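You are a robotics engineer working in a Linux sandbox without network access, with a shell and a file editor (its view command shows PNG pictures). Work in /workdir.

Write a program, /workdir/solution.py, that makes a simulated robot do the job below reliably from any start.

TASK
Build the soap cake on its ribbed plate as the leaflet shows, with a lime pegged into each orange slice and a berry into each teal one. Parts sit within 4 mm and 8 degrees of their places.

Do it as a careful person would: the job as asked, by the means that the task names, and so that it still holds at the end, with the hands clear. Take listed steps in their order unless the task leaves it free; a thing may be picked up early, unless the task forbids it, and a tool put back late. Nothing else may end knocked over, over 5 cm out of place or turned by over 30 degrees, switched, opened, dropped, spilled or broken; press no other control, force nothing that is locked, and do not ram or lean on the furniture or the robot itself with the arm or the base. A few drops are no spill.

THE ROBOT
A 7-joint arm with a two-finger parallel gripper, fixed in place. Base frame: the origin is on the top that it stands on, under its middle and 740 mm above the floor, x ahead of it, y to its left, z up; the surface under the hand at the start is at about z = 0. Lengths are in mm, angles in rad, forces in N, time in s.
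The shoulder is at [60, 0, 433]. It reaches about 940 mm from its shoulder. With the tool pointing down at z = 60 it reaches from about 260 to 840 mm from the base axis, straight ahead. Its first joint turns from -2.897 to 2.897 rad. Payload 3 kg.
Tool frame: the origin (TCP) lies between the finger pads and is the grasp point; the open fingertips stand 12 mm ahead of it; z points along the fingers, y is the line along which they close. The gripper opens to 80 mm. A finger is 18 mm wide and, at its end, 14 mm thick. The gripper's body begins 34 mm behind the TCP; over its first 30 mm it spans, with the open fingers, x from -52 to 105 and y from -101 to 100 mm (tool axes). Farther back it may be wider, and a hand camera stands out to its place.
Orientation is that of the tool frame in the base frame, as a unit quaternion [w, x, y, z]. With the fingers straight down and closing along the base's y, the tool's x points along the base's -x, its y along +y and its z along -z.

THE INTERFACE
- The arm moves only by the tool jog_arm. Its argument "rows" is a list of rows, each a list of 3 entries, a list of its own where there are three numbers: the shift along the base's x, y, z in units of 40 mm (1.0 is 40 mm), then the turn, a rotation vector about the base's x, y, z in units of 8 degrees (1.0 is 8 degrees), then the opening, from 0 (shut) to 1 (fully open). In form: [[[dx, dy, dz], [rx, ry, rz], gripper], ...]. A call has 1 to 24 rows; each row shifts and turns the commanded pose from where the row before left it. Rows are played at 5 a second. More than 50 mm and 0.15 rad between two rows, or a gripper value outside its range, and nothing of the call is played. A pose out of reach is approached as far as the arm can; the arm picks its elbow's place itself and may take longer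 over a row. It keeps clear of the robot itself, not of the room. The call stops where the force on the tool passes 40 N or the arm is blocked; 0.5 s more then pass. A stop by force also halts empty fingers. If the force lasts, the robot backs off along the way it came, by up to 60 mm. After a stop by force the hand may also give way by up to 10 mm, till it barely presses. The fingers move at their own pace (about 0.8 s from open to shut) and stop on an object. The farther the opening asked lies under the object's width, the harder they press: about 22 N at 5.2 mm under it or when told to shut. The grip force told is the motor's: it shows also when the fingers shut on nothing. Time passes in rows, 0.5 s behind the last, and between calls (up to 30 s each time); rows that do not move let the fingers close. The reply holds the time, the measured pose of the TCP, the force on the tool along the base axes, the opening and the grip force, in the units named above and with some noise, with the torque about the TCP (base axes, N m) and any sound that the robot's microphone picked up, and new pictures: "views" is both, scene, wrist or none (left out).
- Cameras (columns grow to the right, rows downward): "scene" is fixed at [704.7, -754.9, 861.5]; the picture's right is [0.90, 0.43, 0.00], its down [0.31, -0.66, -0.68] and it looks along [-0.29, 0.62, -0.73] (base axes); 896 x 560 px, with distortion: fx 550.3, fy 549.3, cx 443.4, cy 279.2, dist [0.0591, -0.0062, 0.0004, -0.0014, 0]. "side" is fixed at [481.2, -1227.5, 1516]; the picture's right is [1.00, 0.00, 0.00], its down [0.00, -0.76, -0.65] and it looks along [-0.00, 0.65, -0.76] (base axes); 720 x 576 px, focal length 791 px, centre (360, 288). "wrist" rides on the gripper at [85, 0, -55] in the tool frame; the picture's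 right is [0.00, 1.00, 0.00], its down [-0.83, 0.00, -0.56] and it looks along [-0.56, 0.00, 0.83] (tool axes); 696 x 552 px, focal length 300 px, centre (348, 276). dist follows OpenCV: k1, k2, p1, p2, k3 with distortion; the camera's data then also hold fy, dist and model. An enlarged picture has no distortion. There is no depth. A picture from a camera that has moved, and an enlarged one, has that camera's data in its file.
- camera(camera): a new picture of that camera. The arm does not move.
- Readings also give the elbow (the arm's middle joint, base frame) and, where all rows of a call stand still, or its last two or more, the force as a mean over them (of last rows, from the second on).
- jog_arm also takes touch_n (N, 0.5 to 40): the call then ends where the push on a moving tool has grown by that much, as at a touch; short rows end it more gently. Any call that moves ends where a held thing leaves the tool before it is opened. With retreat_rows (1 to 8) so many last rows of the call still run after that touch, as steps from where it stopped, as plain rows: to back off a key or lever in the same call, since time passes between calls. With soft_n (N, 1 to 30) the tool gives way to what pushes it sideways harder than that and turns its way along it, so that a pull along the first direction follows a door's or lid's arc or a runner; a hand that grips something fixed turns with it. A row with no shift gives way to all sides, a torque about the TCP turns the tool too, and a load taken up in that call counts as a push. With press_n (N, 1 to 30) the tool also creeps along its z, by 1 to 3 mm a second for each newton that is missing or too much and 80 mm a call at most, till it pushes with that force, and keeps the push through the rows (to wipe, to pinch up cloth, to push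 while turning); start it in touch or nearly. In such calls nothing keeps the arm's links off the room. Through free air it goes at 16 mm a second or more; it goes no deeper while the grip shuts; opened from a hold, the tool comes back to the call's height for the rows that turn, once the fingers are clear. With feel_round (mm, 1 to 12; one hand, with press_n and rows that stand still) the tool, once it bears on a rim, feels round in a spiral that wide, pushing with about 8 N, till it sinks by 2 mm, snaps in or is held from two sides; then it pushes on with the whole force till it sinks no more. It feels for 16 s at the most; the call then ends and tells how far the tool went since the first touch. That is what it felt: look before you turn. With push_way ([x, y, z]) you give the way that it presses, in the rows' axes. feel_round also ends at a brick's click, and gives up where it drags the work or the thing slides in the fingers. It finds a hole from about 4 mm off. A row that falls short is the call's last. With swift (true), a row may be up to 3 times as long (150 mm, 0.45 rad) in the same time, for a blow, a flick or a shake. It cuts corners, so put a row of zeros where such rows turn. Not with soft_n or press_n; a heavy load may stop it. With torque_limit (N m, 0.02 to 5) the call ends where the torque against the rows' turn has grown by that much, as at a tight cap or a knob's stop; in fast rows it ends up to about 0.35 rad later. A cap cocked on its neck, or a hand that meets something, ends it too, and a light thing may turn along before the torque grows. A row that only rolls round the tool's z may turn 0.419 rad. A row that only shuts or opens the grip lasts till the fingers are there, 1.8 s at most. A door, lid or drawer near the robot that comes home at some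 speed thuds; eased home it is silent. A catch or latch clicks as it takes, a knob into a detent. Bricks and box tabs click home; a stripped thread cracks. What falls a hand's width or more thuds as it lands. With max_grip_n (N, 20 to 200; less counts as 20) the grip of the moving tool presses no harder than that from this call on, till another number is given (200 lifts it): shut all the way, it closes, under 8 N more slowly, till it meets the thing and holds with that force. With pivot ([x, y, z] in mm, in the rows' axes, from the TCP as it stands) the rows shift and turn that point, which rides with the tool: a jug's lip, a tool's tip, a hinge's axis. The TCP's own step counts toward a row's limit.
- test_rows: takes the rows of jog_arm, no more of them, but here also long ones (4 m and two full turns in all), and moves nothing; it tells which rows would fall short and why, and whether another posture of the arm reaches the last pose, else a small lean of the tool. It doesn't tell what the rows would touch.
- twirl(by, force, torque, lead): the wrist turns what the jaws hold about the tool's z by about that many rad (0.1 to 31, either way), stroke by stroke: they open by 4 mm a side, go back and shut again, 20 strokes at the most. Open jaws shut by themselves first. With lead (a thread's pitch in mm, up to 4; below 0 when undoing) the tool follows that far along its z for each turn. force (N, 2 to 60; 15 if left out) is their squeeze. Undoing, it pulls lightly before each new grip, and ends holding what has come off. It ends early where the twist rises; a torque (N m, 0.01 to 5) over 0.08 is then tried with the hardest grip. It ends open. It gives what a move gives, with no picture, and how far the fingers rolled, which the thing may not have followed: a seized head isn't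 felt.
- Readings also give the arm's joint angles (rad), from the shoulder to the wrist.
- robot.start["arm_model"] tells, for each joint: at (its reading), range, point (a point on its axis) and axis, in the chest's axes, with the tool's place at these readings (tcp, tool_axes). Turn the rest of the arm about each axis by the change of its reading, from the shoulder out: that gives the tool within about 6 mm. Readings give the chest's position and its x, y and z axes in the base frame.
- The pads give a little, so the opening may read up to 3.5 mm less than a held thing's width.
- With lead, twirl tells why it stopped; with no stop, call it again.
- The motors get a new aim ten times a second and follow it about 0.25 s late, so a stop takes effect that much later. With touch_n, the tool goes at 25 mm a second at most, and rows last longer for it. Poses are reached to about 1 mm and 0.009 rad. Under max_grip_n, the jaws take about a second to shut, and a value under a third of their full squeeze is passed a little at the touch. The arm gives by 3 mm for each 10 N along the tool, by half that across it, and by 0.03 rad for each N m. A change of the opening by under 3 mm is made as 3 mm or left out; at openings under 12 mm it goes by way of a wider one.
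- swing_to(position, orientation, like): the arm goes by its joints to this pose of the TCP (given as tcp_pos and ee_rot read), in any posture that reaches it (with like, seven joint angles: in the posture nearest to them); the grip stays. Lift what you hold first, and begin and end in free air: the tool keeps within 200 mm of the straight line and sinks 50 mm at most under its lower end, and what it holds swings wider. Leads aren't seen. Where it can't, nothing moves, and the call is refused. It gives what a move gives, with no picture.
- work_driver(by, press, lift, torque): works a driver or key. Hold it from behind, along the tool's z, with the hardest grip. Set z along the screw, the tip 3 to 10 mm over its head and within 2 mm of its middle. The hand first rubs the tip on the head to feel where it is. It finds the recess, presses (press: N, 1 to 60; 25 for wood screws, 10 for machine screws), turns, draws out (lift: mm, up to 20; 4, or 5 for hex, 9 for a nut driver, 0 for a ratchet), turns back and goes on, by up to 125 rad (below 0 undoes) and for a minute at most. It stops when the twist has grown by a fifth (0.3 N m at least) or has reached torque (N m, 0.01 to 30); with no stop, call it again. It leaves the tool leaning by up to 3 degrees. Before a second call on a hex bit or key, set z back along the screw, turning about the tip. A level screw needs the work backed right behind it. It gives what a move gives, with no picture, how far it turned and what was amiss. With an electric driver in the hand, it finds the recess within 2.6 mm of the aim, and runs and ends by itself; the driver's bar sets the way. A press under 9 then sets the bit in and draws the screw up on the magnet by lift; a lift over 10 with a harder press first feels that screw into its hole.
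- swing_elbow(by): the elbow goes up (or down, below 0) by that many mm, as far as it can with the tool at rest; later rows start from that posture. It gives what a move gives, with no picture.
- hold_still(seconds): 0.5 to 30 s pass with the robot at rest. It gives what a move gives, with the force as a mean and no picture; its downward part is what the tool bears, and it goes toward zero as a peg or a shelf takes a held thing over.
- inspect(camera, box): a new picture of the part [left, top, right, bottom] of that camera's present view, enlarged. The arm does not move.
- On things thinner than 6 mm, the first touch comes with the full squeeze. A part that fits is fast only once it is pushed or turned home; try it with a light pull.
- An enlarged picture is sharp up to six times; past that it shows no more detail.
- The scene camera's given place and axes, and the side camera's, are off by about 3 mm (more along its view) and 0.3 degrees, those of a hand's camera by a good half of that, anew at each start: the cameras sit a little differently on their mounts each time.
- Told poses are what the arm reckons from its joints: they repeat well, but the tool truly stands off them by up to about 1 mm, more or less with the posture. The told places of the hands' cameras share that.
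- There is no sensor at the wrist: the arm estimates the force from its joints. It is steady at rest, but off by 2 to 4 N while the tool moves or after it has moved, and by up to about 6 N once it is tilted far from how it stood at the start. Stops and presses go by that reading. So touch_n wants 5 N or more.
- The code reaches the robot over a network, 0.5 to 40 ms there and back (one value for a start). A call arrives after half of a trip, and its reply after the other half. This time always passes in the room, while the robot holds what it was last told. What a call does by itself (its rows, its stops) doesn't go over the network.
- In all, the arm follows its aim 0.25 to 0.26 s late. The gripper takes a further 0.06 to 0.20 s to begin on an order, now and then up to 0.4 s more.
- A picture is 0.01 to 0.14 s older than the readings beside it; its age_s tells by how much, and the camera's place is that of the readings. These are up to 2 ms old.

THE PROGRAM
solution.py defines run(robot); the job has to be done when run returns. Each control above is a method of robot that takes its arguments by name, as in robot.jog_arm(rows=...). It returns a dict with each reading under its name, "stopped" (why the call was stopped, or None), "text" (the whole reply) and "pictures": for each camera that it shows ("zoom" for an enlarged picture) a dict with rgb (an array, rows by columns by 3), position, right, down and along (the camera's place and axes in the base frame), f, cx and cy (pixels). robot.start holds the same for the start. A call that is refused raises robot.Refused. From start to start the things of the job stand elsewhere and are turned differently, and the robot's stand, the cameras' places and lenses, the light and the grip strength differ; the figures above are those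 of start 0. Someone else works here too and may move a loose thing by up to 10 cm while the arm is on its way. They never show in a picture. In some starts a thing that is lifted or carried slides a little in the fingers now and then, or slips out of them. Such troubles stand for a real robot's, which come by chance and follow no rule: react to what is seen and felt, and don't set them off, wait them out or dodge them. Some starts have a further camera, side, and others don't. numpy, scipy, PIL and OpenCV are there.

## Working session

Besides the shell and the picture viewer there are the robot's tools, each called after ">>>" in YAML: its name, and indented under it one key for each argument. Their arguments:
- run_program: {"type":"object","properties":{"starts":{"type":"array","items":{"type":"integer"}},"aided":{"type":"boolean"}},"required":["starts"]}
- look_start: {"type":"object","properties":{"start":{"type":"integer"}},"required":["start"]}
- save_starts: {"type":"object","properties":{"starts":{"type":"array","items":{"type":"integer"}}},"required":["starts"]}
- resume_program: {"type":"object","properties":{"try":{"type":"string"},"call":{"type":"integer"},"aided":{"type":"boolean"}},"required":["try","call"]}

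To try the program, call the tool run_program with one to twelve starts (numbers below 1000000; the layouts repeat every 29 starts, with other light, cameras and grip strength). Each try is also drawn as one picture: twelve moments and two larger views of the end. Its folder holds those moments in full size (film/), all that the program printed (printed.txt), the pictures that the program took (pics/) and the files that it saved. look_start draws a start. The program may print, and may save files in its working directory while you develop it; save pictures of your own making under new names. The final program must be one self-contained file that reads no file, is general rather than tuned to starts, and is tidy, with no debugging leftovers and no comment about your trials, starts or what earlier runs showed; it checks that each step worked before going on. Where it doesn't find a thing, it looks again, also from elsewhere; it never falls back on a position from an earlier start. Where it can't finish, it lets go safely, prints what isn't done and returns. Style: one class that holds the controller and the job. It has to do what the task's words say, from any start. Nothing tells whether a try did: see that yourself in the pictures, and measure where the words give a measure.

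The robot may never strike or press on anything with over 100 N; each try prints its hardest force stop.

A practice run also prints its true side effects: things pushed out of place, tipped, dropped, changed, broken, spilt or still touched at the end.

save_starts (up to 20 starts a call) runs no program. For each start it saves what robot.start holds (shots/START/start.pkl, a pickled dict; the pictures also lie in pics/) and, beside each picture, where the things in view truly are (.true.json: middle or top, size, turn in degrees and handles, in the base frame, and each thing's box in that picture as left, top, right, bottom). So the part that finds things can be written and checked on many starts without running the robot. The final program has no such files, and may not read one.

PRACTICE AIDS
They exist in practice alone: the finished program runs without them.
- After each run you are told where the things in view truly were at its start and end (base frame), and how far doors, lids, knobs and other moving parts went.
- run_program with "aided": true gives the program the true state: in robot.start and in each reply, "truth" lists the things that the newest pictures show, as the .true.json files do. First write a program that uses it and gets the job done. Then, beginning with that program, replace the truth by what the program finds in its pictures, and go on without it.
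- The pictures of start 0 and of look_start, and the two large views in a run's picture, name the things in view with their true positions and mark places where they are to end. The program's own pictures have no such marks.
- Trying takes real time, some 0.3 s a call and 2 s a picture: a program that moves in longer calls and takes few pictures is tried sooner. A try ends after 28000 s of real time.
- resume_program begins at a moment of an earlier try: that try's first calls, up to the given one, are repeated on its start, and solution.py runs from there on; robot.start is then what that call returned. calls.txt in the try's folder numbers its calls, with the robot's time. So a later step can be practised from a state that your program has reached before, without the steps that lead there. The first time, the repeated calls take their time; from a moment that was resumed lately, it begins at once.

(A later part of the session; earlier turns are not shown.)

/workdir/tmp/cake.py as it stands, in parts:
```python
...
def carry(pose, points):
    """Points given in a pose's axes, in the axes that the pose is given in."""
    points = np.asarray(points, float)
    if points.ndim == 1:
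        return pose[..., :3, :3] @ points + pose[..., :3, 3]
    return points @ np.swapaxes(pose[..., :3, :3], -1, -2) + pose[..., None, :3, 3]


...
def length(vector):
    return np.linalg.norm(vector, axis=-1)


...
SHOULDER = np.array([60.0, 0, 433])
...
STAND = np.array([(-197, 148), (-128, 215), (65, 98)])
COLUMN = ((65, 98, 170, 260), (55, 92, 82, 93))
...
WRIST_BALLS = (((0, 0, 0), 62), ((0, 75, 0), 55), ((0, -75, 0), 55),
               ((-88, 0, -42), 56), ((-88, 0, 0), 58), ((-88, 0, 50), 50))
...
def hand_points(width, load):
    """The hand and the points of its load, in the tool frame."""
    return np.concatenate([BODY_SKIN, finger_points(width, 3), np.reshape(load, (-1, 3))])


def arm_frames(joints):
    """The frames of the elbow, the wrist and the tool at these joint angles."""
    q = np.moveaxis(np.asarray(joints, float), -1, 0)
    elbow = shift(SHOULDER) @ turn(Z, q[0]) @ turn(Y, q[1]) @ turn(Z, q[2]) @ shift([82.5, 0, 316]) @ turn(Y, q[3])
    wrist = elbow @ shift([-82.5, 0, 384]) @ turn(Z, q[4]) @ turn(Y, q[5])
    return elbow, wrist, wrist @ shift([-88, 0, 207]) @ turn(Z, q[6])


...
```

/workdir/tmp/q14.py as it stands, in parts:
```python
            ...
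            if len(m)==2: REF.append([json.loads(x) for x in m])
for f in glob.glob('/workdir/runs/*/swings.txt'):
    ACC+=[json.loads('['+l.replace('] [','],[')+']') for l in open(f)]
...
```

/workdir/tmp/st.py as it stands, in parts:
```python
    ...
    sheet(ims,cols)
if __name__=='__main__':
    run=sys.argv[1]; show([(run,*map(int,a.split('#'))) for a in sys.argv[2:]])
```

>>> run_program:
  starts: [175,177,180,182,184,186,187,188,189,190,191,192]

```text
start 175: the program ran to its end; ended at 997 s after 765 calls; force stops 0; side effects: none; picture: runs/031_start175/film.png
truly, at the start (base frame, mm): lemongrass soap slice middle [553.0, 213.0, 29.0], turned -68.0 degrees; pegged soap lime middle [175.0, 11.0, 16.0], turned -42.0 degrees; mint soap slice middle [444.0, 281.0, 23.0], turned -107.0 degrees; soap berry middle [201.0, 78.0, 9.0], turned -30.0 degrees; lemongrass soap slice middle [865.0, 212.0, 29.0], turned 43.0 degrees; pegged soap lime middle [173.0, -67.0, 25.0], turned -178.0 degrees; mint soap slice middle [577.0, 405.0, 24.0], turned -98.0 degrees; soap berry middle [409.0, -30.0, 26.0], turned -124.0 degrees; lemongrass soap slice middle [838.0, 332.0, 25.0], turned 155.0 degrees; pegged soap lime middle [483.0, -93.0, 25.0], turned -171.0 degrees; mint soap slice middle [664.0, 134.0, 29.0], turned -123.0 degrees; soap berry middle [368.0, -258.0, 26.0], turned -160.0 degrees; lemongrass soap slice middle [627.0, -15.0, 29.0], turned -45.0 degrees; pegged soap lime middle [533.0, -51.0, 25.0], turned -126.0 degrees; mint soap slice middle [738.0, 176.0, 29.0], turned -128.0 degrees; soap berry middle [496.0, -145.0, 26.0], turned 52.0 degrees
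truly, at the end (base frame, mm): lemongrass soap slice middle [426.0, 126.0, 45.0], turned 134.0 degrees; pegged soap lime middle [424.0, 129.0, 69.0], turned 45.0 degrees; mint soap slice middle [465.0, 143.0, 45.0], turned 90.0 degrees; soap berry middle [522.0, 86.0, 70.0], turned 28.0 degrees; lemongrass soap slice middle [425.0, 47.0, 45.0], turned -135.0 degrees; pegged soap lime middle [506.0, 45.0, 69.0], turned 44.0 degrees; mint soap slice middle [409.0, 86.0, 45.0], turned -180.0 degrees; soap berry middle [465.0, 145.0, 70.0], turned -130.0 degrees; lemongrass soap slice middle [504.0, 47.0, 45.0], turned -45.0 degrees; pegged soap lime middle [424.0, 45.0, 69.0], turned -45.0 degrees; mint soap slice middle [520.0, 86.0, 45.0], turned 0.0 degrees; soap berry middle [465.0, 28.0, 70.0], turned -156.0 degrees; lemongrass soap slice middle [504.0, 125.0, 45.0], turned 45.0 degrees; pegged soap lime middle [505.0, 127.0, 69.0], turned -45.0 degrees; mint soap slice middle [465.0, 30.0, 45.0], turned -91.0 degrees; soap berry middle [406.0, 87.0, 70.0], turned 89.0 degrees
358MB 856s 1 setbacks; The cake is complete.

start 177: the program ran to its end; ended at 1171 s after 940 calls; force stops 0; side effects: none; picture: runs/031_start177/film.png
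truly, at the start (base frame, mm): lemongrass soap slice middle [464.0, 287.0, 24.0], turned 52.0 degrees; pegged soap lime middle [531.0, 220.0, 25.0], turned 87.0 degrees; mint soap slice middle [594.0, 410.0, 25.0], turned -39.0 degrees; soap berry middle [237.0, 117.0, 9.0], turned -137.0 degrees; lemongrass soap slice middle [877.0, 203.0, 29.0], turned 20.0 degrees; pegged soap lime middle [318.0, 139.0, 16.0], turned 81.0 degrees; mint soap slice middle [695.0, 433.0, 29.0], turned 164.0 degrees; soap berry middle [366.0, -48.0, 30.0], turned -135.0 degrees; lemongrass soap slice middle [789.0, 369.0, 27.0], turned 13.0 degrees; pegged soap lime middle [474.0, -168.0, 25.0], turned 173.0 degrees; mint soap slice middle [710.0, 85.0, 29.0], turned 133.0 degrees; soap berry middle [346.0, -267.0, 26.0], turned -51.0 degrees; lemongrass soap slice middle [603.0, 182.0, 29.0], turned 135.0 degrees; pegged soap lime middle [509.0, -98.0, 25.0], turned -7.0 degrees; mint soap slice middle [667.0, 246.0, 29.0], turned 135.0 degrees; soap berry middle [587.0, -7.0, 26.0], turned 108.0 degrees
truly, at the end (base frame, mm): lemongrass soap slice middle [426.0, 127.0, 45.0], turned 135.0 degrees; pegged soap lime middle [506.0, 127.0, 69.0], turned 135.0 degrees; mint soap slice middle [465.0, 30.0, 45.0], turned -90.0 degrees; soap berry middle [465.0, 144.0, 70.0], turned -104.0 degrees; lemongrass soap slice middle [425.0, 47.0, 45.0], turned -135.0 degrees; pegged soap lime middle [425.0, 129.0, 69.0], turned 45.0 degrees; mint soap slice middle [465.0, 141.0, 45.0], turned 90.0 degrees; soap berry middle [524.0, 87.0, 70.0], turned -145.0 degrees; lemongrass soap slice middle [504.0, 125.0, 45.0], turned 45.0 degrees; pegged soap lime middle [507.0, 46.0, 69.0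], turned 45.0 degrees; mint soap slice middle [521.0, 87.0, 45.0], turned 0.0 degrees; soap berry middle [464.0, 28.0, 70.0], turned -86.0 degrees; lemongrass soap slice middle [505.0, 47.0, 45.0], turned -45.0 degrees; pegged soap lime middle [424.0, 46.0, 69.0], turned -45.0 degrees; mint soap slice middle [410.0, 87.0, 45.0], turned -180.0 degrees; soap berry middle [407.0, 87.0, 70.0], turned 118.0 degrees
362MB 993s 5 setbacks; The cake is complete.

start 180: the program ran to its end; ended at 1560 s after 1363 calls; force stops 5, the hardest at 108 N; side effects: none; picture: runs/031_start180/film.png
truly, at the start (base frame, mm): lemongrass soap slice middle [567.0, 413.0, 20.0], turned 52.0 degrees; pegged soap lime middle [207.0, -4.0, 13.0], turned 139.0 degrees; mint soap slice middle [546.0, 255.0, 29.0], turned 171.0 degrees; soap berry middle [221.0, -170.0, 26.0], turned 18.0 degrees; lemongrass soap slice middle [732.0, 181.0, 29.0], turned 135.0 degrees; pegged soap lime middle [222.0, 52.0, 16.0], turned 52.0 degrees; mint soap slice middle [665.0, 374.0, 29.0], turned 135.0 degrees; soap berry middle [431.0, -60.0, 26.0], turned -37.0 degrees; lemongrass soap slice middle [883.0, 216.0, 29.0], turned 79.0 degrees; pegged soap lime middle [496.0, -129.0, 25.0], turned 0.0 degrees; mint soap slice middle [558.0, -63.0, 29.0], turned 115.0 degrees; soap berry middle [380.0, -240.0, 26.0], turned -91.0 degrees; lemongrass soap slice middle [603.0, 182.0, 29.0], turned 135.0 degrees; pegged soap lime middle [419.0, -101.0, 29.0], turned -135.0 degrees; mint soap slice middle [817.0, 150.0, 29.0], turned 116.0 degrees; soap berry middle [445.0, -168.0, 26.0], turned 2.0 degrees
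truly, at the end (base frame, mm): lemongrass soap slice middle [519.0, 122.0, 45.0], turned 47.0 degrees; pegged soap lime middle [570.0, 291.0, 16.0], turned 135.0 degrees; mint soap slice middle [535.0, 83.0, 45.0], turned 1.0 degrees; soap berry middle [224.0, -173.0, 19.0], turned 54.0 degrees; lemongrass soap slice middle [439.0, 119.0, 45.0], turned 137.0 degrees; pegged soap lime middle [312.0, -293.0, 53.0], turned 135.0 degrees; mint soap slice middle [424.0, 79.0, 45.0], turned -178.0 degrees; soap berry middle [463.0, -33.0, 19.0], turned -127.0 degrees; lemongrass soap slice middle [311.0, -294.0, 29.0], turned 45.0 degrees; pegged soap lime middle [520.0, 124.0, 69.0], turned -44.0 degrees; mint soap slice middle [483.0, 25.0, 45.0], turned -89.0 degrees; soap berry middle [384.0, -242.0, 19.0], turned -113.0 degrees; lemongrass soap slice middle [442.0, 40.0, 45.0], turned -133.0 degrees; pegged soap lime middle [442.0, 38.0, 69.0], turned 135.0 degrees; mint soap slice middle [478.0, 137.0, 45.0], turned 92.0 degrees; soap berry middle [449.0, -170.0, 19.0], turned 75.0 degrees
355MB 1526s 16 setbacks; Not done: orange, orange, orange, orange, teal, teal, teal, teal, core, lime, lime, lime, lime, berry, berry, berry, berry, cream

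start 182: the program ran to its end; ended at 990 s after 796 calls; force stops 0; side effects: none; picture: runs/031_start182/film.png
truly, at the start (base frame, mm): lemongrass soap slice middle [432.0, 251.0, 25.0], turned -45.0 degrees; pegged soap lime middle [187.0, 11.0, 16.0], turned 140.0 degrees; mint soap slice middle [767.0, 398.0, 26.0], turned 141.0 degrees; soap berry middle [233.0, -155.0, 26.0], turned 115.0 degrees; lemongrass soap slice middle [836.0, 332.0, 26.0], turned 9.0 degrees; pegged soap lime middle [192.0, -125.0, 25.0], turned -46.0 degrees; mint soap slice middle [625.0, 346.0, 29.0], turned 48.0 degrees; soap berry middle [600.0, 48.0, 26.0], turned -142.0 degrees; lemongrass soap slice middle [730.0, 309.0, 29.0], turned 135.0 degrees; pegged soap lime middle [502.0, -122.0, 25.0], turned -153.0 degrees; mint soap slice middle [602.0, 157.0, 29.0], turned -70.0 degrees; soap berry middle [375.0, -213.0, 26.0], turned -92.0 degrees; lemongrass soap slice middle [563.0, -24.0, 29.0], turned 175.0 degrees; pegged soap lime middle [443.0, -206.0, 25.0], turned -24.0 degrees; mint soap slice middle [666.0, 246.0, 29.0], turned 135.0 degrees; soap berry middle [412.0, -165.0, 26.0], turned 79.0 degrees
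truly, at the end (base frame, mm): lemongrass soap slice middle [425.0, 47.0, 45.0], turned -135.0 degrees; pegged soap lime middle [423.0, 128.0, 69.0], turned -135.0 degrees; mint soap slice middle [409.0, 87.0, 45.0], turned 180.0 degrees; soap berry middle [406.0, 87.0, 70.0], turned -178.0 degrees; lemongrass soap slice middle [425.0, 126.0, 45.0], turned 135.0 degrees; pegged soap lime middle [506.0, 45.0, 69.0], turned -136.0 degrees; mint soap slice middle [520.0, 87.0, 45.0], turned 0.0 degrees; soap berry middle [465.0, 27.0, 70.0], turned -79.0 degrees; lemongrass soap slice middle [504.0, 126.0, 45.0], turned 46.0 degrees; pegged soap lime middle [507.0, 128.0, 69.0], turned -45.0 degrees; mint soap slice middle [464.0, 30.0, 45.0], turned -91.0 degrees; soap berry middle [523.0, 86.0, 70.0], turned -42.0 degrees; lemongrass soap slice middle [505.0, 46.0, 45.0], turned -45.0 degrees; pegged soap lime middle [424.0, 46.0, 69.0], turned 135.0 degrees; mint soap slice middle [465.0, 143.0, 45.0], turned 91.0 degrees; soap berry middle [465.0, 146.0, 70.0], turned 173.0 degrees
358MB 808s 1 setbacks; The cake is complete.

start 184: the program ran to its end; ended at 2277 s after 1750 calls; force stops 0; side effects: none; picture: runs/031_start184/film.png
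truly, at the start (base frame, mm): lemongrass soap slice middle [556.0, 241.0, 29.0], turned 46.0 degrees; pegged soap lime middle [302.0, 118.0, 16.0], turned -150.0 degrees; mint soap slice middle [517.0, 342.0, 23.0], turned -147.0 degrees; soap berry middle [188.0, -52.0, 26.0], turned 7.0 degrees; lemongrass soap slice middle [834.0, 142.0, 29.0], turned 135.0 degrees; pegged soap lime middle [217.0, -159.0, 25.0], turned 114.0 degrees; mint soap slice middle [715.0, 432.0, 29.0], turned -178.0 degrees; soap berry middle [541.0, -117.0, 26.0], turned -13.0 degrees; lemongrass soap slice middle [789.0, 202.0, 29.0], turned 35.0 degrees; pegged soap lime middle [523.0, -42.0, 25.0], turned 48.0 degrees; mint soap slice middle [643.0, 41.0, 29.0], turned -85.0 degrees; soap berry middle [378.0, -267.0, 26.0], turned 33.0 degrees; lemongrass soap slice middle [603.0, 182.0, 29.0], turned 135.0 degrees; pegged soap lime middle [422.0, -50.0, 25.0], turned 37.0 degrees; mint soap slice middle [805.0, 361.0, 26.0], turned 140.0 degrees; soap berry middle [606.0, -19.0, 26.0], turned 132.0 degrees
truly, at the end (base frame, mm): lemongrass soap slice middle [506.0, 125.0, 45.0], turned 45.0 degrees; pegged soap lime middle [508.0, 45.0, 69.0], turned 46.0 degrees; mint soap slice middle [466.0, 142.0, 45.0], turned 90.0 degrees; soap berry middle [465.0, 28.0, 70.0], turned 88.0 degrees; lemongrass soap slice middle [506.0, 47.0, 45.0], turned -45.0 degrees; pegged soap lime middle [424.0, 128.0, 69.0], turned -135.0 degrees; mint soap slice middle [522.0, 86.0, 45.0], turned 0.0 degrees; soap berry middle [524.0, 86.0, 70.0], turned 36.0 degrees; lemongrass soap slice middle [427.0, 46.0, 45.0], turned -135.0 degrees; pegged soap lime middle [508.0, 128.0, 69.0], turned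 135.0 degrees; mint soap slice middle [410.0, 86.0, 45.0], turned -180.0 degrees; soap berry middle [466.0, 144.0, 70.0], turned 98.0 degrees; lemongrass soap slice middle [426.0, 126.0, 45.0], turned 135.0 degrees; pegged soap lime middle [425.0, 45.0, 69.0], turned 135.0 degrees; mint soap slice middle [465.0, 31.0, 45.0], turned -90.0 degrees; soap berry middle [408.0, 86.0, 70.0], turned 148.0 degrees
354MB 1614s 26 setbacks; The cake is complete.

start 186: the program ran to its end; ended at 1304 s after 1007 calls; force stops 0; side effects: none; picture: runs/031_start186/film.png
truly, at the start (base frame, mm): lemongrass soap slice middle [568.0, 190.0, 29.0], turned 117.0 degrees; pegged soap lime middle [179.0, -38.0, 25.0], turned 162.0 degrees; mint soap slice middle [347.0, 247.0, 20.0], turned 132.0 degrees; soap berry middle [174.0, -157.0, 18.0], turned -47.0 degrees; lemongrass soap slice middle [732.0, 181.0, 29.0], turned 135.0 degrees; pegged soap lime middle [224.0, 5.0, 25.0], turned 106.0 degrees; mint soap slice middle [426.0, 322.0, 20.0], turned -25.0 degrees; soap berry middle [403.0, -26.0, 26.0], turned 90.0 degrees; lemongrass soap slice middle [663.0, 225.0, 29.0], turned 35.0 degrees; pegged soap lime middle [379.0, -141.0, 29.0], turned 74.0 degrees; mint soap slice middle [662.0, 103.0, 29.0], turned 49.0 degrees; soap berry middle [250.0, -204.0, 26.0], turned -64.0 degrees; lemongrass soap slice middle [600.0, 2.0, 29.0], turned 70.0 degrees; pegged soap lime middle [438.0, -49.0, 16.0], turned -154.0 degrees; mint soap slice middle [805.0, 360.0, 26.0], turned 59.0 degrees; soap berry middle [507.0, -67.0, 26.0], turned -103.0 degrees
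truly, at the end (base frame, mm): lemongrass soap slice middle [505.0, 47.0, 45.0], turned -44.0 degrees; pegged soap lime middle [425.0, 126.0, 69.0], turned -135.0 degrees; mint soap slice middle [521.0, 86.0, 45.0], turned 0.0 degrees; soap berry middle [524.0, 86.0, 70.0], turned 63.0 degrees; lemongrass soap slice middle [426.0, 125.0, 45.0], turned 136.0 degrees; pegged soap lime middle [507.0, 45.0, 69.0], turned -134.0 degrees; mint soap slice middle [465.0, 30.0, 45.0], turned -90.0 degrees; soap berry middle [465.0, 28.0, 70.0], turned 2.0 degrees; lemongrass soap slice middle [505.0, 126.0, 45.0], turned 45.0 degrees; pegged soap lime middle [425.0, 44.0, 69.0], turned 136.0 degrees; mint soap slice middle [466.0, 142.0, 45.0], turned 91.0 degrees; soap berry middle [467.0, 145.0, 70.0], turned -28.0 degrees; lemongrass soap slice middle [426.0, 47.0, 45.0], turned -135.0 degrees; pegged soap lime middle [507.0, 128.0, 69.0], turned -46.0 degrees; mint soap slice middle [409.0, 86.0, 45.0], turned -180.0 degrees; soap berry middle [406.0, 85.0, 70.0], turned -64.0 degrees
362MB 1098s 2 setbacks; The cake is complete.

start 187: the program ran to its end; ended at 1134 s after 901 calls; force stops 0; side effects: none; picture: runs/031_start187/film.png
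truly, at the start (base frame, mm): lemongrass soap slice middle [697.0, 411.0, 29.0], turned 158.0 degrees; pegged soap lime middle [180.0, 6.0, 16.0], turned 85.0 degrees; mint soap slice middle [382.0, 324.0, 20.0], turned -37.0 degrees; soap berry middle [173.0, -116.0, 26.0], turned 163.0 degrees; lemongrass soap slice middle [741.0, 307.0, 29.0], turned -63.0 degrees; pegged soap lime middle [251.0, 26.0, 25.0], turned -22.0 degrees; mint soap slice middle [569.0, 319.0, 29.0], turned 134.0 degrees; soap berry middle [366.0, -48.0, 30.0], turned -135.0 degrees; lemongrass soap slice middle [846.0, 219.0, 29.0], turned -49.0 degrees; pegged soap lime middle [439.0, -37.0, 16.0], turned 116.0 degrees; mint soap slice middle [512.0, -71.0, 29.0], turned 137.0 degrees; soap berry middle [320.0, -215.0, 26.0], turned 161.0 degrees; lemongrass soap slice middle [692.0, 70.0, 29.0], turned -81.0 degrees; pegged soap lime middle [574.0, -44.0, 25.0], turned -139.0 degrees; mint soap slice middle [666.0, 246.0, 29.0], turned 135.0 degrees; soap berry middle [442.0, -136.0, 26.0], turned -64.0 degrees
truly, at the end (base frame, mm): lemongrass soap slice middle [505.0, 46.0, 45.0], turned -45.0 degrees; pegged soap lime middle [506.0, 45.0, 69.0], turned 47.0 degrees; mint soap slice middle [521.0, 86.0, 45.0], turned 0.0 degrees; soap berry middle [406.0, 86.0, 70.0], turned -146.0 degrees; lemongrass soap slice middle [425.0, 47.0, 45.0], turned -135.0 degrees; pegged soap lime middle [425.0, 127.0, 69.0], turned -135.0 degrees; mint soap slice middle [465.0, 142.0, 45.0], turned 90.0 degrees; soap berry middle [465.0, 27.0, 70.0], turned -106.0 degrees; lemongrass soap slice middle [506.0, 125.0, 45.0], turned 45.0 degrees; pegged soap lime middle [508.0, 127.0, 69.0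], turned 135.0 degrees; mint soap slice middle [409.0, 86.0, 45.0], turned -180.0 degrees; soap berry middle [465.0, 145.0, 70.0], turned -107.0 degrees; lemongrass soap slice middle [427.0, 125.0, 45.0], turned 136.0 degrees; pegged soap lime middle [423.0, 46.0, 69.0], turned -45.0 degrees; mint soap slice middle [465.0, 30.0, 45.0], turned -90.0 degrees; soap berry middle [524.0, 86.0, 70.0], turned -9.0 degrees
350MB 912s 5 setbacks; The cake is complete.

start 188: the program ran to its end; ended at 1260 s after 987 calls; force stops 0; side effects: none; picture: runs/031_start188/film.png
truly, at the start (base frame, mm): lemongrass soap slice middle [624.0, 304.0, 29.0], turned -141.0 degrees; pegged soap lime middle [196.0, -121.0, 25.0], turned 77.0 degrees; mint soap slice middle [671.0, 406.0, 29.0], turned -62.0 degrees; soap berry middle [344.0, 163.0, 17.0], turned 126.0 degrees; lemongrass soap slice middle [768.0, 152.0, 29.0], turned 23.0 degrees; pegged soap lime middle [260.0, 102.0, 16.0], turned 40.0 degrees; mint soap slice middle [390.0, 302.0, 20.0], turned 47.0 degrees; soap berry middle [549.0, -110.0, 26.0], turned -76.0 degrees; lemongrass soap slice middle [730.0, 309.0, 29.0], turned 135.0 degrees; pegged soap lime middle [473.0, -144.0, 25.0], turned 113.0 degrees; mint soap slice middle [638.0, 44.0, 29.0], turned -15.0 degrees; soap berry middle [395.0, -217.0, 26.0], turned 88.0 degrees; lemongrass soap slice middle [603.0, 182.0, 29.0], turned 135.0 degrees; pegged soap lime middle [516.0, -51.0, 25.0], turned 25.0 degrees; mint soap slice middle [667.0, 246.0, 29.0], turned 135.0 degrees; soap berry middle [463.0, -94.0, 26.0], turned 59.0 degrees
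truly, at the end (base frame, mm): lemongrass soap slice middle [505.0, 47.0, 45.0], turned -45.0 degrees; pegged soap lime middle [424.0, 128.0, 69.0], turned -137.0 degrees; mint soap slice middle [466.0, 30.0, 45.0], turned -90.0 degrees; soap berry middle [466.0, 27.0, 70.0], turned -95.0 degrees; lemongrass soap slice middle [505.0, 127.0, 45.0], turned 45.0 degrees; pegged soap lime middle [508.0, 45.0, 69.0], turned 45.0 degrees; mint soap slice middle [411.0, 86.0, 45.0], turned -180.0 degrees; soap berry middle [525.0, 87.0, 70.0], turned -30.0 degrees; lemongrass soap slice middle [426.0, 127.0, 45.0], turned 134.0 degrees; pegged soap lime middle [425.0, 45.0, 69.0], turned -45.0 degrees; mint soap slice middle [522.0, 87.0, 45.0], turned 0.0 degrees; soap berry middle [409.0, 86.0, 70.0], turned 111.0 degrees; lemongrass soap slice middle [426.0, 47.0, 45.0], turned -135.0 degrees; pegged soap lime middle [507.0, 129.0, 69.0], turned 135.0 degrees; mint soap slice middle [466.0, 143.0, 45.0], turned 89.0 degrees; soap berry middle [466.0, 145.0, 70.0], turned 115.0 degrees
361MB 1021s 1 setbacks; The cake is complete.

start 189: the program ran to its end; ended at 951 s after 761 calls; force stops 0; side effects: none; picture: runs/031_start189/film.png
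truly, at the start (base frame, mm): lemongrass soap slice middle [486.0, 403.0, 20.0], turned -26.0 degrees; pegged soap lime middle [322.0, 152.0, 16.0], turned -37.0 degrees; mint soap slice middle [421.0, 253.0, 24.0], turned 3.0 degrees; soap berry middle [235.0, 61.0, 17.0], turned 129.0 degrees; lemongrass soap slice middle [810.0, 121.0, 29.0], turned -131.0 degrees; pegged soap lime middle [280.0, 83.0, 16.0], turned 73.0 degrees; mint soap slice middle [627.0, 369.0, 29.0], turned -132.0 degrees; soap berry middle [464.0, -22.0, 18.0], turned -62.0 degrees; lemongrass soap slice middle [730.0, 309.0, 29.0], turned 135.0 degrees; pegged soap lime middle [564.0, -51.0, 25.0], turned 103.0 degrees; mint soap slice middle [673.0, 75.0, 29.0], turned 113.0 degrees; soap berry middle [269.0, -202.0, 26.0], turned -46.0 degrees; lemongrass soap slice middle [603.0, 182.0, 29.0], turned 135.0 degrees; pegged soap lime middle [517.0, -115.0, 25.0], turned -156.0 degrees; mint soap slice middle [667.0, 246.0, 29.0], turned 135.0 degrees; soap berry middle [450.0, -175.0, 26.0], turned 55.0 degrees
truly, at the end (base frame, mm): lemongrass soap slice middle [504.0, 47.0, 45.0], turned -45.0 degrees; pegged soap lime middle [506.0, 45.0, 69.0], turned -136.0 degrees; mint soap slice middle [465.0, 30.0, 45.0], turned -91.0 degrees; soap berry middle [464.0, 145.0, 70.0], turned -157.0 degrees; lemongrass soap slice middle [425.0, 126.0, 45.0], turned 135.0 degrees; pegged soap lime middle [424.0, 127.0, 69.0], turned 45.0 degrees; mint soap slice middle [409.0, 86.0, 45.0], turned -179.0 degrees; soap berry middle [523.0, 85.0, 70.0], turned -114.0 degrees; lemongrass soap slice middle [504.0, 126.0, 45.0], turned 45.0 degrees; pegged soap lime middle [506.0, 128.0,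 69.0], turned -45.0 degrees; mint soap slice middle [521.0, 86.0, 45.0], turned 0.0 degrees; soap berry middle [464.0, 27.0, 70.0], turned -50.0 degrees; lemongrass soap slice middle [425.0, 47.0, 45.0], turned -134.0 degrees; pegged soap lime middle [424.0, 45.0, 69.0], turned -45.0 degrees; mint soap slice middle [465.0, 142.0, 45.0], turned 90.0 degrees; soap berry middle [405.0, 85.0, 70.0], turned 88.0 degrees
350MB 783s 1 setbacks; The cake is complete.

start 190: the program ran to its end; ended at 1097 s after 848 calls; force stops 0; side effects: none; picture: runs/031_start190/film.png
truly, at the start (base frame, mm): lemongrass soap slice middle [549.0, 394.0, 20.0], turned 15.0 degrees; pegged soap lime middle [395.0, 205.0, 16.0], turned 177.0 degrees; mint soap slice middle [460.0, 329.0, 20.0], turned -30.0 degrees; soap berry middle [279.0, 63.0, 26.0], turned 102.0 degrees; lemongrass soap slice middle [750.0, 153.0, 29.0], turned 127.0 degrees; pegged soap lime middle [194.0, -40.0, 25.0], turned -20.0 degrees; mint soap slice middle [706.0, 467.0, 26.0], turned -30.0 degrees; soap berry middle [527.0, -79.0, 26.0], turned -144.0 degrees; lemongrass soap slice middle [733.0, 287.0, 29.0], turned 124.0 degrees; pegged soap lime middle [327.0, -88.0, 29.0], turned -135.0 degrees; mint soap slice middle [662.0, 94.0, 29.0], turned -150.0 degrees; soap berry middle [303.0, -224.0, 26.0], turned -55.0 degrees; lemongrass soap slice middle [594.0, 204.0, 29.0], turned 55.0 degrees; pegged soap lime middle [595.0, 6.0, 25.0], turned 167.0 degrees; mint soap slice middle [667.0, 246.0, 29.0], turned 135.0 degrees; soap berry middle [435.0, -195.0, 26.0], turned -123.0 degrees
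truly, at the end (base frame, mm): lemongrass soap slice middle [504.0, 47.0, 45.0], turned -45.0 degrees; pegged soap lime middle [423.0, 46.0, 69.0], turned 135.0 degrees; mint soap slice middle [522.0, 87.0, 45.0], turned 0.0 degrees; soap berry middle [408.0, 86.0, 70.0], turned 122.0 degrees; lemongrass soap slice middle [505.0, 127.0, 45.0], turned 46.0 degrees; pegged soap lime middle [424.0, 128.0, 69.0], turned -134.0 degrees; mint soap slice middle [410.0, 86.0, 45.0], turned -179.0 degrees; soap berry middle [525.0, 88.0, 70.0], turned -130.0 degrees; lemongrass soap slice middle [425.0, 126.0, 45.0], turned 135.0 degrees; pegged soap lime middle [506.0, 45.0, 69.0], turned -135.0 degrees; mint soap slice middle [464.0, 143.0, 45.0], turned 91.0 degrees; soap berry middle [464.0, 28.0, 70.0], turned -119.0 degrees; lemongrass soap slice middle [425.0, 47.0, 45.0], turned -135.0 degrees; pegged soap lime middle [507.0, 129.0, 69.0], turned 134.0 degrees; mint soap slice middle [465.0, 31.0, 45.0], turned -90.0 degrees; soap berry middle [464.0, 146.0, 70.0], turned -46.0 degrees
351MB 972s 3 setbacks; The cake is complete.

start 191: the program ran to its end; ended at 1157 s after 949 calls; force stops 0; side effects: none; picture: runs/031_start191/film.png
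truly, at the start (base frame, mm): lemongrass soap slice middle [168.0, 364.0, 29.0], turned 23.0 degrees; pegged soap lime middle [179.0, -117.0, 25.0], turned 37.0 degrees; mint soap slice middle [84.0, 537.0, 20.0], turned -138.0 degrees; soap berry middle [235.0, 64.0, 26.0], turned 116.0 degrees; lemongrass soap slice middle [389.0, 445.0, 29.0], turned -180.0 degrees; pegged soap lime middle [284.0, -149.0, 25.0], turned -83.0 degrees; mint soap slice middle [277.0, 563.0, 29.0], turned -126.0 degrees; soap berry middle [410.0, 284.0, 26.0], turned -85.0 degrees; lemongrass soap slice middle [488.0, 448.0, 29.0], turned -172.0 degrees; pegged soap lime middle [345.0, 77.0, 16.0], turned 1.0 degrees; mint soap slice middle [437.0, 361.0, 29.0], turned -150.0 degrees; soap berry middle [354.0, -162.0, 26.0], turned 89.0 degrees; lemongrass soap slice middle [297.0, 355.0, 29.0], turned -180.0 degrees; pegged soap lime middle [452.0, 112.0, 25.0], turned -99.0 degrees; mint soap slice middle [306.0, 462.0, 29.0], turned 140.0 degrees; soap berry middle [423.0, 204.0, 26.0], turned 119.0 degrees
truly, at the end (base frame, mm): lemongrass soap slice middle [213.0, 190.0, 45.0], turned 180.0 degrees; pegged soap lime middle [270.0, 131.0, 69.0], turned 180.0 degrees; mint soap slice middle [229.0, 151.0, 45.0], turned -135.0 degrees; soap berry middle [227.0, 148.0, 70.0], turned 170.0 degrees; lemongrass soap slice middle [324.0, 190.0, 45.0], turned 0.0 degrees; pegged soap lime middle [211.0, 191.0, 69.0], turned -90.0 degrees; mint soap slice middle [309.0, 229.0, 45.0], turned 45.0 degrees; soap berry middle [311.0, 230.0, 70.0], turned -73.0 degrees; lemongrass soap slice middle [268.0, 246.0, 45.0], turned 91.0 degrees; pegged soap lime middle [327.0, 190.0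, 69.0], turned 90.0 degrees; mint soap slice middle [229.0, 229.0, 45.0], turned 135.0 degrees; soap berry middle [227.0, 230.0, 70.0], turned 61.0 degrees; lemongrass soap slice middle [269.0, 134.0, 45.0], turned -90.0 degrees; pegged soap lime middle [269.0, 249.0, 69.0], turned 0.0 degrees; mint soap slice middle [308.0, 151.0, 45.0], turned -45.0 degrees; soap berry middle [309.0, 149.0, 70.0], turned 122.0 degrees
348MB 996s 4 setbacks; The cake is complete.

start 192: the program ran to its end; ended at 1974 s after 1527 calls; force stops 10, the hardest at 122 N; side effects: none; picture: runs/031_start192/film.png
truly, at the start (base frame, mm): lemongrass soap slice middle [680.0, 487.0, 24.0], turned -151.0 degrees; pegged soap lime middle [269.0, 117.0, 16.0], turned 103.0 degrees; mint soap slice middle [592.0, 285.0, 29.0], turned 19.0 degrees; soap berry middle [183.0, -149.0, 26.0], turned 116.0 degrees; lemongrass soap slice middle [824.0, 170.0, 29.0], turned -43.0 degrees; pegged soap lime middle [157.0, -124.0, 25.0], turned 130.0 degrees; mint soap slice middle [784.0, 399.0, 24.0], turned -79.0 degrees; soap berry middle [489.0, -139.0, 26.0], turned 139.0 degrees; lemongrass soap slice middle [730.0, 309.0, 29.0], turned 135.0 degrees; pegged soap lime middle [404.0, -31.0, 25.0], turned -153.0 degrees; mint soap slice middle [708.0, 92.0, 29.0], turned 154.0 degrees; soap berry middle [424.0, -226.0, 26.0], turned 28.0 degrees; lemongrass soap slice middle [631.0, 147.0, 29.0], turned -22.0 degrees; pegged soap lime middle [455.0, -159.0, 16.0], turned 93.0 degrees; mint soap slice middle [667.0, 246.0, 29.0], turned 135.0 degrees; soap berry middle [620.0, -40.0, 26.0], turned -98.0 degrees
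truly, at the end (base frame, mm): lemongrass soap slice middle [533.0, 88.0, 45.0], turned -44.0 degrees; pegged soap lime middle [535.0, 86.0, 69.0], turned 47.0 degrees; mint soap slice middle [549.0, 128.0, 45.0], turned 1.0 degrees; soap berry middle [396.0, 71.0, 19.0], turned -73.0 degrees; lemongrass soap slice middle [452.0, 165.0, 45.0], turned 137.0 degrees; pegged soap lime middle [450.0, 166.0, 69.0], turned 47.0 degrees; mint soap slice middle [491.0, 183.0, 45.0], turned 92.0 degrees; soap berry middle [491.0, 185.0, 70.0], turned -131.0 degrees; lemongrass soap slice middle [531.0, 167.0, 45.0], turned 47.0 degrees; pegged soap lime middle [452.0, 84.0, 69.0], turned -44.0 degrees; mint soap slice middle [494.0, 71.0, 45.0], turned -88.0 degrees; soap berry middle [595.0, 307.0, 26.0], turned 114.0 degrees; lemongrass soap slice middle [454.0, 86.0, 45.0], turned -134.0 degrees; pegged soap lime middle [533.0, 169.0, 69.0], turned -44.0 degrees; mint soap slice middle [650.0, 72.0, 29.0], turned 92.0 degrees; soap berry middle [551.0, 128.0, 70.0], turned -63.0 degrees
359MB 1593s 21 setbacks; Not done: orange, orange, orange, orange, teal, teal, teal, teal, core, lime, lime, lime, lime, berry, berry, berry, berry, cream
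```

```bash
cd /workdir; for s in 180 192; do echo == $s; n=$(grep -n "stopped" runs/031_start$s/log.txt | grep -v "left the tool" | head -1 | cut -d: -f1); sed -n "$((n-14)),$((n+14))p" runs/031_start$s/log.txt | cut -c1-235; done
```

```text
== 180
   680   descend  to 0.0 short -0.4 err [-0. -0.] 0.3deg F [ 0.8 -1.  -0.3] 
   682   closed 10.9 23.1
   686   fit check_load lime #104 d [0.1 0.1 0. ] r [ 0.  -0.   0.2] sup 0.53
   686   REFUSED swing_to it found no way there; nothing moved [-0.9, 0.77, 1.03, 2.76, 2.14, -0.45, -1.38] [-0.46, -0.1, 0.58, 2.62, 1.49, 0.1, -0.34]
   699   fit check_load lime #105 d [0.2 0.1 0.2] r [-0.6  1.  -0.2] sup 0.51
   699   hole measure_holes #106 None
   706   descend [506.  44.  85.] lean 22 cam 22 sl -0 to -0.7 short 0.7 err [0.9 0.4] 0.5deg F [ 0.6 -1.7  2.1] 
   709   fit confirm lime #107 d [ 0.4 -0.5  0.1] r [-0.6 -0.4  0.2] sup 1.05
   709 PICK lime [206.3  -4.5  13.7] t127 h-42 cost 8.5 w31/45 [215.   0.  26.] lean 29 cam 24 sl -16 way [20. -5.] -> [570. 302.  18.] t94 l58 20s #108 call 553
   722   REFUSED swing_to it found no way there; nothing moved [-0.53, 0.4, 0.44, 2.65, -0.26, 0.66, 0.74] [-1.06, 0.35, 0.84, 2.96, -0.92, 0.64, 1.02]
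   726   fit reach_for lime #109 d [ 1.2 -0.  -0.1] r [-0.  -0.  -1.9] sup 0.85
   734   descend  to 0.0 short 0.1 err [-0.2 -0.2] 0.1deg F [ 1.5 -0.7  1.6] 
   735   closed 29.4 19.7
   738   fit check_load lime #110 d [-1.2 -1.6  3.3] r [10.7 14.3  1.2] sup 0.83
   740   stopped swing_to the force on the tool passed its limit at 59 N (the readings are from after the stop); the commanded pose is now the measured one [-3.3, 1.6, 2.2]
   742   REFUSED swing_to it found no way there; nothing moved [-0.48, 0.61, 0.22, 2.73, -1.02, 0.41, 1.1] [-0.42, 0.66, 0.16, 2.8, -1.22, 0.38, 1.32]
   746   fit check_load lime #111 d [ 7.5  0.5 -6.6] r [-4.3 21.2 -6.3] sup 0.83
   746 ### Setback: the force on the tool passed its limit at 59 N (the readings are from after the stop); the commanded pose is now the measured one.
   747   stopped swing_to the force on the tool passed its limit at 63 N (the readings are from after the stop); the commanded pose is now the measured one [-3.0, 3.4, 2.4]
   748   REFUSED swing_to it found no way there; nothing moved [-0.35, 0.62, 0.14, 2.75, -1.1, 0.4, 1.24] [-0.36, 0.65, 0.12, 2.81, -1.16, 0.35, 1.28]
   753   fit check_load lime #112 d [ 0.1  0.  -0.1] r [-1.4  0.7 -1. ] sup 0.82
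   753 ### Setback: the force on the tool passed its limit at 63 N (the readings are from after the stop); the commanded pose is now the measured one.
   754   stopped swing_to the force on the tool passed its limit at 56 N (the readings are from after the stop); the commanded pose is now the measured one [-3.9, 3.0, 0.2]
   756   REFUSED swing_to it found no way there; nothing moved [-0.36, 0.58, 0.16, 2.74, -1.0, 0.38, 1.09] [-0.34, 0.64, 0.11, 2.82, -1.14, 0.35, 1.27]
   760   fit check_load lime #113 d [-0.  -0.1 -0. ] r [-1.   0.4 -0.8] sup 0.83
   760 ### Setback: the force on the tool passed its limit at 56 N (the readings are from after the stop); the commanded pose is now the measured one.
   762   stopped swing_to the force on the tool passed its limit at 108 N (the readings are from after the stop); the commanded pose is now the measured one [0.9, 0.3, 1.0]
   765   fit check_load lime #114 d [ 0. -0. -0.] r [-0.6  0.  -0.6] sup 0.83
   765 ### Setback: the force on the tool passed its limit at 108 N (the readings are from after the stop); the commanded pose is now the measured one.
== 192
   978   fit check_load berry #153 d [-0.1  0.2 -0.1] r [ 0.3 -0.1  0. ] sup 0.61
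   981   fit check_load berry #154 d [-0.   0.1  0. ] r [ 0.3 -0.  -0. ] sup 0.62
   981   hole measure_holes #155 [-0.   0.2 -0. ]
   987   descend [465.  29.  82.] lean 0 cam -0 sl 0 to -0.7 short -0.3 err [-0.6 -0.4] 0.4deg F [-0.8  0.1  3.6] STOP
   991   fit confirm berry #156 d [-0.3 -0.7  0.2] r [ 0.1 -0.5  0.5] sup 0.87
   991 PICK berry [ 182.8 -149.3   25.4] t0 h-1 cost 1.4 w20/46 [ 184. -150.   37.] lean 15 cam 15 sl -0  -> [407.  86.  53.] t0 l15 5s #157 call 769
  1003   fit reach_for berry #158 d [0.6 0.4 0. ] r [ 0.   0.  -2.1] sup 0.97
  1010   descend  to 0.0 short -0.4 err [0.2 0.2] 0.3deg F [-1.1  0.7  2.2] 
  1012   closed 17.8 22.9
  1016   fit check_load berry #159 d [0.2 0.2 0.2] r [-0.1  0.3 -0. ] sup 0.56
  1016   REFUSED swing_to it found no way there; nothing moved [0.02, 0.67, -0.97, 2.75, -2.03, -0.46, 1.5] [0.93, 0.92, -1.81, 2.84, -0.88, 0.54, 0.34]
  1024   fit check_load berry #160 d [ 0.1 -0.2  0.1] r [ 0.4  0.5 -0.1] sup 0.55
  1024 ### Setback: the arm falls short of its way.
  1024   REFUSED swing_to it found no way there; nothing moved [0.52, 1.63, -1.64, 2.44, -2.36, -0.57, 2.07] [0.91, 0.75, -1.82, 2.83, -1.13, 0.58, 0.53]
  1029   stopped swing_to the force on the tool passed its limit at 40 N (the readings are from after the stop); the commanded pose is now the measured one [0.5, -1.0, 3.1]
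  1035   fit check_load berry #161 d [-0.1 -0.   0. ] r [0.1 0.  0. ] sup 0.56
  1035 ### Setback: the force on the tool passed its limit at 40 N (the readings are from after the stop); the commanded pose is now the measured one.
  1035   REFUSED swing_to it found no way there; nothing moved [0.52, 1.63, -1.64, 2.44, -2.36, -0.57, 2.06] [0.91, 0.74, -1.82, 2.83, -1.14, 0.59, 0.53]
  1041   REFUSED swing_to it found no way there; nothing moved [0.52, 1.64, -1.64, 2.44, -2.35, -0.57, 2.05] [0.2, 0.85, -0.65, 2.57, -1.15, 0.03, 1.1]
  1044   stopped jog_arm stopped in row 4: the force on the tool passed its limit at 66 N (the readings are from after the stop); the commanded pose is now the measured one [-1.7, -0.4, 2.1]
  1048   fit check_load berry #162 d [-0.  0.  0.] r [-0.  -0.1  0.1] sup 0.56
  1048 ### Setback: stopped in row 4: the force on the tool passed its limit at 66 N (the readings are from after the stop); the commanded pose is now the measured one.
  1048   REFUSED swing_to it found no way there; nothing moved [0.52, 1.64, -1.65, 2.44, -2.34, -0.57, 2.05] [0.91, 0.75, -1.82, 2.83, -1.13, 0.57, 0.53]
  1054   stopped swing_to the force on the tool passed its limit at 121 N (the readings are from after the stop); the commanded pose is now the measured one [-2.4, -2.2, 3.4]
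  1058   fit check_load berry #163 d [-0.1  0.   0.1] r [0. 0. 0.] sup 0.57
  1058 ### Setback: the force on the tool passed its limit at 121 N (the readings are from after the stop); the commanded pose is now the measured one.
  1058   REFUSED swing_to it found no way there; nothing moved [0.52, 1.64, -1.65, 2.45, -2.33, -0.57, 2.03] [0.91, 0.75, -1.82, 2.83, -1.14, 0.57, 0.53]
  1063   stopped swing_to the force on the tool passed its limit at 58 N (the readings are from after the stop); the commanded pose is now the measured one [0.0, -4.8, 5.9]
  1069   fit check_load berry #164 d [-0.  0.  0.] r [0. 0. 0.] sup 0.57
```

```bash
cd /workdir; cat > tmp/sw.py <<'E'
from st import *
import re,json
def data():
    A,R=[],[]
    for f in sorted(glob.glob('/workdir/runs/*/swings.txt')):
        for l in open(f):
            v=[json.loads(x) for x in re.findall(r'\[.*?\]',l)]
            if len(v)==3: A.append(v)
        for l in open(f.replace('swings','log')):
            if 'REFUSED swing_to' in l:
                v=[json.loads(x) for x in re.findall(r'\[.*?\]',l)]
                if len(v)==2: R.append((v,f.split('/')[3],l.split()[0],l.split('swing_to')[1][:25]))
    return np.array(A),R
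def colslab(P):
    col=np.hypot(length(P[...,:2]-SHOULDER[:2]),np.maximum(P[...,2]-SHOULDER[2],0))-np.interp(P[...,2],*COLUMN)
    return col.min(-1),length(P-np.clip(P,*STAND.T)).min(-1)
def feats(a,b):
    J=np.linspace(a,b,9); e,w,t=arm_frames(J); hp=carry(t,hand_points(50,[]))
    hc,hs=colslab(hp); 
    wb=np.array([[c-r for c in colslab(carry(w,c0)[:,None])] for c0,r in WRIST_BALLS]).min(0)
    fb=np.array([[c-60 for c in colslab(carry(e,(-82.5,0,z))[:,None])] for z in (170,230,280,330)]).min(0)
    return np.array([hc,hs,wb[0],wb[1],fb[0]])
if __name__=='__main__':
    A,R=data(); print(len(A),len(R),{r[3] for r in R})
    d=np.abs(A[:,2]-A[:,1]).max(1); print('dev like',np.percentile(d,[50,90,99,99.9]),(d>.1).sum())
    seen=[]
    for v,run,t,_ in R:
        if any(np.abs(np.array(v)-s).max()<.15 for s in seen): continue
        seen.append(np.array(v)); F=feats(*np.array(v))
        if len(seen)%3==0: print(run[:3],run[9:],t,'start',F[:,0].round(),'end',F[:,-1].round(),'min',F.min(1).round(),'q4',v[0][3],v[1][3],'q6',v[0][5],v[1][5])
    print(len(seen))
    FA=np.array([feats(a,b).min(1) for a,b,c in A[::3]]); print(np.percentile(FA,[0,.1,.5,1,2,5],axis=0))
E
cd tmp; python sw.py | sed 's/\. / /g; s/\.\]/]/g; s/  */ /g'
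```

```text
6542 218 {' it found no way there; n'}
dev like [0.02 0.07 0.2 0.54] 262
026 120 525 start [ 97 226 131 331 111] end [ 15 294 83 416 68] min [ 15 226 83 331 68] q4 2.81 2.96 q6 1.17 1.56
026 122 93 start [121 331 117 447 127] end [121 174 33 262 77] min [121 174 33 262 77] q4 2.75 2.93 q6 1.76 1.17
026 123 363 start [233 223 200 229 216] end [224 177 179 228 163] min [224 177 165 188 163] q4 2.33 2.6 q6 -0.4 0.16
026 123 380 start [226 212 230 299 232] end [124 152 82 259 94] min [124 152 82 247 94] q4 2.23 2.87 q6 -0.36 0.54
026 123 542 start [170 272 87 267 119] end [173 137 128 200 124] min [170 137 87 200 119] q4 2.78 2.76 q6 -0.21 0.07
026 123 585 start [ 48 103 33 212 48] end [ 83 117 34 221 71] min [ 48 103 33 212 48] q4 3.03 2.95 q6 0.5 0.45
026 129 728 start [147 286 186 326 203] end [ 21 295 82 415 71] min [ 21 286 82 326 71] q4 2.4 2.95 q6 -0.57 1.54
026 130 699 start [175 233 183 302 195] end [173 232 70 277 102] min [173 232 70 277 102] q4 2.45 2.84 q6 -0.57 0.54
026 130 717 start [184 202 187 271 200] end [175 194 116 222 147] min [175 194 116 222 147] q4 2.42 2.67 q6 -0.19 0.17
026 131 868 start [ 33 59 84 165 138] end [177 292 80 300 108] min [ 33 59 79 165 108] q4 2.7 2.82 q6 -0.48 0.52
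026 134 140 start [ 66 303 134 426 142] end [ 55 155 48 277 85] min [ 55 155 48 277 85] q4 2.69 2.9 q6 2.12 1.71
026 134 154 start [ 74 105 90 210 91] end [ 98 101 41 220 74] min [ 74 83 41 189 74] q4 2.88 2.94 q6 1.19 0.71
026 137 62 start [258 340 216 382 190] end [ 98 115 34 230 68] min [ 98 115 34 230 68] q4 2.48 2.96 q6 0.77 0.78
029 146 82 start [ 81 297 126 415 122] end [ 79 141 46 262 80] min [ 79 141 46 262 80] q4 2.77 2.92 q6 1.82 1.63
029 146 208 start [139 208 62 173 88] end [136 267 62 230 74] min [136 208 62 173 74] q4 2.89 2.94 q6 -0.22 -0.05
029 147 1036 start [ 47 69 114 189 128] end [ 75 130 43 254 80] min [ 46 69 43 189 80] q4 2.74 2.92 q6 1.42 1.71
029 147 1150 start [ 80 201 70 322 91] end [ 81 151 51 272 82] min [ 80 151 51 272 82] q4 2.88 2.91 q6 1.77 1.68
029 147 1444 start [ 74 161 44 284 71] end [ 89 174 65 293 97] min [ 74 161 44 284 71] q4 2.95 2.86 q6 1.48 1.83
029 153 710 start [ 27 74 83 170 82] end [155 270 112 233 94] min [ 27 74 83 170 82] q4 2.91 2.87 q6 0.78 0.42
029 157 731 start [154 174 180 274 193] end [253 305 196 326 163] min [154 174 146 233 163] q4 2.46 2.6 q6 -0.48 0.32
029 159 694 start [220 314 217 377 214] end [169 226 110 283 140] min [169 226 110 283 140] q4 2.34 2.7 q6 -0.19 0.61
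029 159 709 start [234 214 209 289 219] end [290 366 186 372 195] min [234 214 186 289 195] q4 2.31 2.45 q6 -0.56 -0.03
029 161 655 start [ 30 25 60 141 119] end [185 248 101 276 127] min [ 30 25 60 141 119] q4 2.75 2.75 q6 -0.47 0.15
029 162 40 start [ 75 110 55 214 82] end [ 71 53 15 166 70] min [ 12 17 14 124 69] q4 2.91 2.94 q6 0.99 0.72
029 162 360 start [108 90 68 182 97] end [ 83 37 8 139 79] min [ 63 37 8 133 79] q4 2.86 2.91 q6 0.48 0.39
029 162 399 start [ 77 164 98 279 82] end [ 54 81 40 203 82] min [ 54 81 40 203 82] q4 2.91 2.91 q6 1.16 1.26
029 162 595 start [ 87 152 33 271 68] end [105 152 32 268 68] min [ 86 151 32 268 68] q4 2.96 2.96 q6 0.79 0.75
029 162 656 start [119 167 44 243 60] end [117 114 35 228 80] min [117 114 35 228 60] q4 2.99 2.92 q6 0.24 0.62
029 162 1074 start [ 65 69 69 174 68] end [147 122 41 232 85] min [ 65 59 41 172 68] q4 2.96 2.9 q6 0.51 0.64
029 166 91 start [135 104 78 219 113] end [110 131 64 247 99] min [110 104 64 219 99] q4 2.8 2.85 q6 0.88 1.36
029 166 1024 start [ 79 123 110 233 99] end [164 270 86 302 108] min [ 76 118 86 217 99] q4 2.85 2.82 q6 0.73 0.63
029 167 977 start [237 246 243 321 230] end [225 407 241 511 195] min [225 246 221 321 195] q4 2.24 2.45 q6 -0.54 1.17
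029 168 939 start [321 353 318 401 276] end [317 324 276 359 226] min [317 324 261 315 226] q4 1.93 2.27 q6 -0.52 0.6
029 168 987 start [171 280 183 341 204] end [ 28 297 86 420 71] min [ 28 280 86 341 71] q4 2.4 2.95 q6 -0.57 1.6
029 172 1027 start [184 319 97 335 119] end [225 269 160 236 135] min [184 269 97 236 119] q4 2.78 2.72 q6 0.5 0.19
031 177 75 start [195 242 82 318 85] end [135 173 57 280 88] min [135 173 57 280 85] q4 2.9 2.89 q6 0.44 0.59
031 180 722 start [159 175 166 266 152] end [ 24 70 22 172 66] min [ 24 70 22 172 66] q4 2.65 2.96 q6 0.66 0.64
031 180 955 start [113 89 87 68 138] end [105 215 42 216 85] min [105 89 42 68 85] q4 2.64 2.9 q6 0.21 0.11
031 184 655 start [155 270 193 339 204] end [ 38 295 89 418 74] min [ 38 270 89 339 74] q4 2.4 2.94 q6 -0.56 1.35
031 184 1224 start [103 177 36 272 57] end [149 226 46 273 85] min [103 177 36 272 57] q4 3.0 2.9 q6 0.32 0.58
031 184 1408 start [100 179 105 302 88] end [ 82 129 67 251 80] min [ 82 129 67 251 80] q4 2.89 2.92 q6 0.86 1.0
031 184 1758 start [164 221 89 316 91] end [ 96 172 35 277 68] min [ 96 172 35 277 68] q4 2.88 2.96 q6 0.65 0.75
031 184 1980 start [110 106 56 225 54] end [116 158 70 277 57] min [110 106 56 225 54] q4 3.01 3.0 q6 0.43 0.54
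031 184 1988 start [ 92 122 50 242 51] end [106 167 70 287 57] min [ 92 122 50 242 51] q4 3.02 3.0 q6 0.5 0.58
031 184 1997 start [108 174 61 295 65] end [127 188 83 310 68] min [108 174 61 295 65] q4 2.97 2.96 q6 0.68 0.6
031 184 2043 start [151 215 72 305 85] end [110 149 56 259 97] min [110 149 56 259 85] q4 2.9 2.86 q6 0.54 0.86
031 184 2216 start [151 227 47 275 68] end [ 98 174 30 269 68] min [ 98 174 30 269 68] q4 2.96 2.96 q6 0.31 0.52
031 186 1059 start [ 63 134 72 241 80] end [ 27 287 95 400 88] min [ 27 134 72 241 80] q4 2.92 2.89 q6 1.01 1.64
031 189 854 start [ 68 134 50 245 65] end [ 59 107 25 197 80] min [ 59 107 25 197 65] q4 2.97 2.91 q6 0.74 0.5
031 191 31 start [103 145 63 223 63] end [106 85 39 195 88] min [103 77 39 190 63] q4 2.98 2.89 q6 0.12 0.41
031 191 417 start [ 60 64 69 180 68] end [154 151 44 239 88] min [ 59 64 44 178 68] q4 2.96 2.89 q6 0.53 0.68
031 191 583 start [212 134 117 200 149] end [ 38 54 73 164 116] min [ 38 54 73 164 116] q4 2.66 2.79 q6 0.0 -0.3
031 191 677 start [109 165 37 262 63] end [118 114 36 229 80] min [109 114 36 229 63] q4 2.98 2.92 q6 0.48 0.61
031 191 1027 start [121 135 86 209 89] end [104 107 4 183 71] min [104 107 4 183 71] q4 2.88 2.94 q6 0.05 0.35
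031 191 1054 start [129 227 16 242 57] end [108 180 69 250 111] min [108 180 16 242 57] q4 3.0 2.81 q6 -0.23 -0.51
031 191 1085 start [ 39 100 83 191 74] end [ 62 80 43 202 85] min [ 33 76 43 191 74] q4 2.94 2.9 q6 0.77 1.31
031 192 1016 start [ 29 39 81 140 126] end [180 246 80 268 102] min [ 29 39 67 140 102] q4 2.75 2.84 q6 -0.46 0.54
173
[[ 5.4 10.5 2.45 45.98 47.27]
 [ 7.97 18.04 5.21 69.87 52.5 ]
 [ 12.06 30.85 9.47 133.39 59.97]
 [ 20.04 39.24 14.31 144.76 63.47]
 [ 31.69 53.53 29.82 156.95 66.29]
 [ 70.84 90.1 48.15 175.43 68.85]]
```

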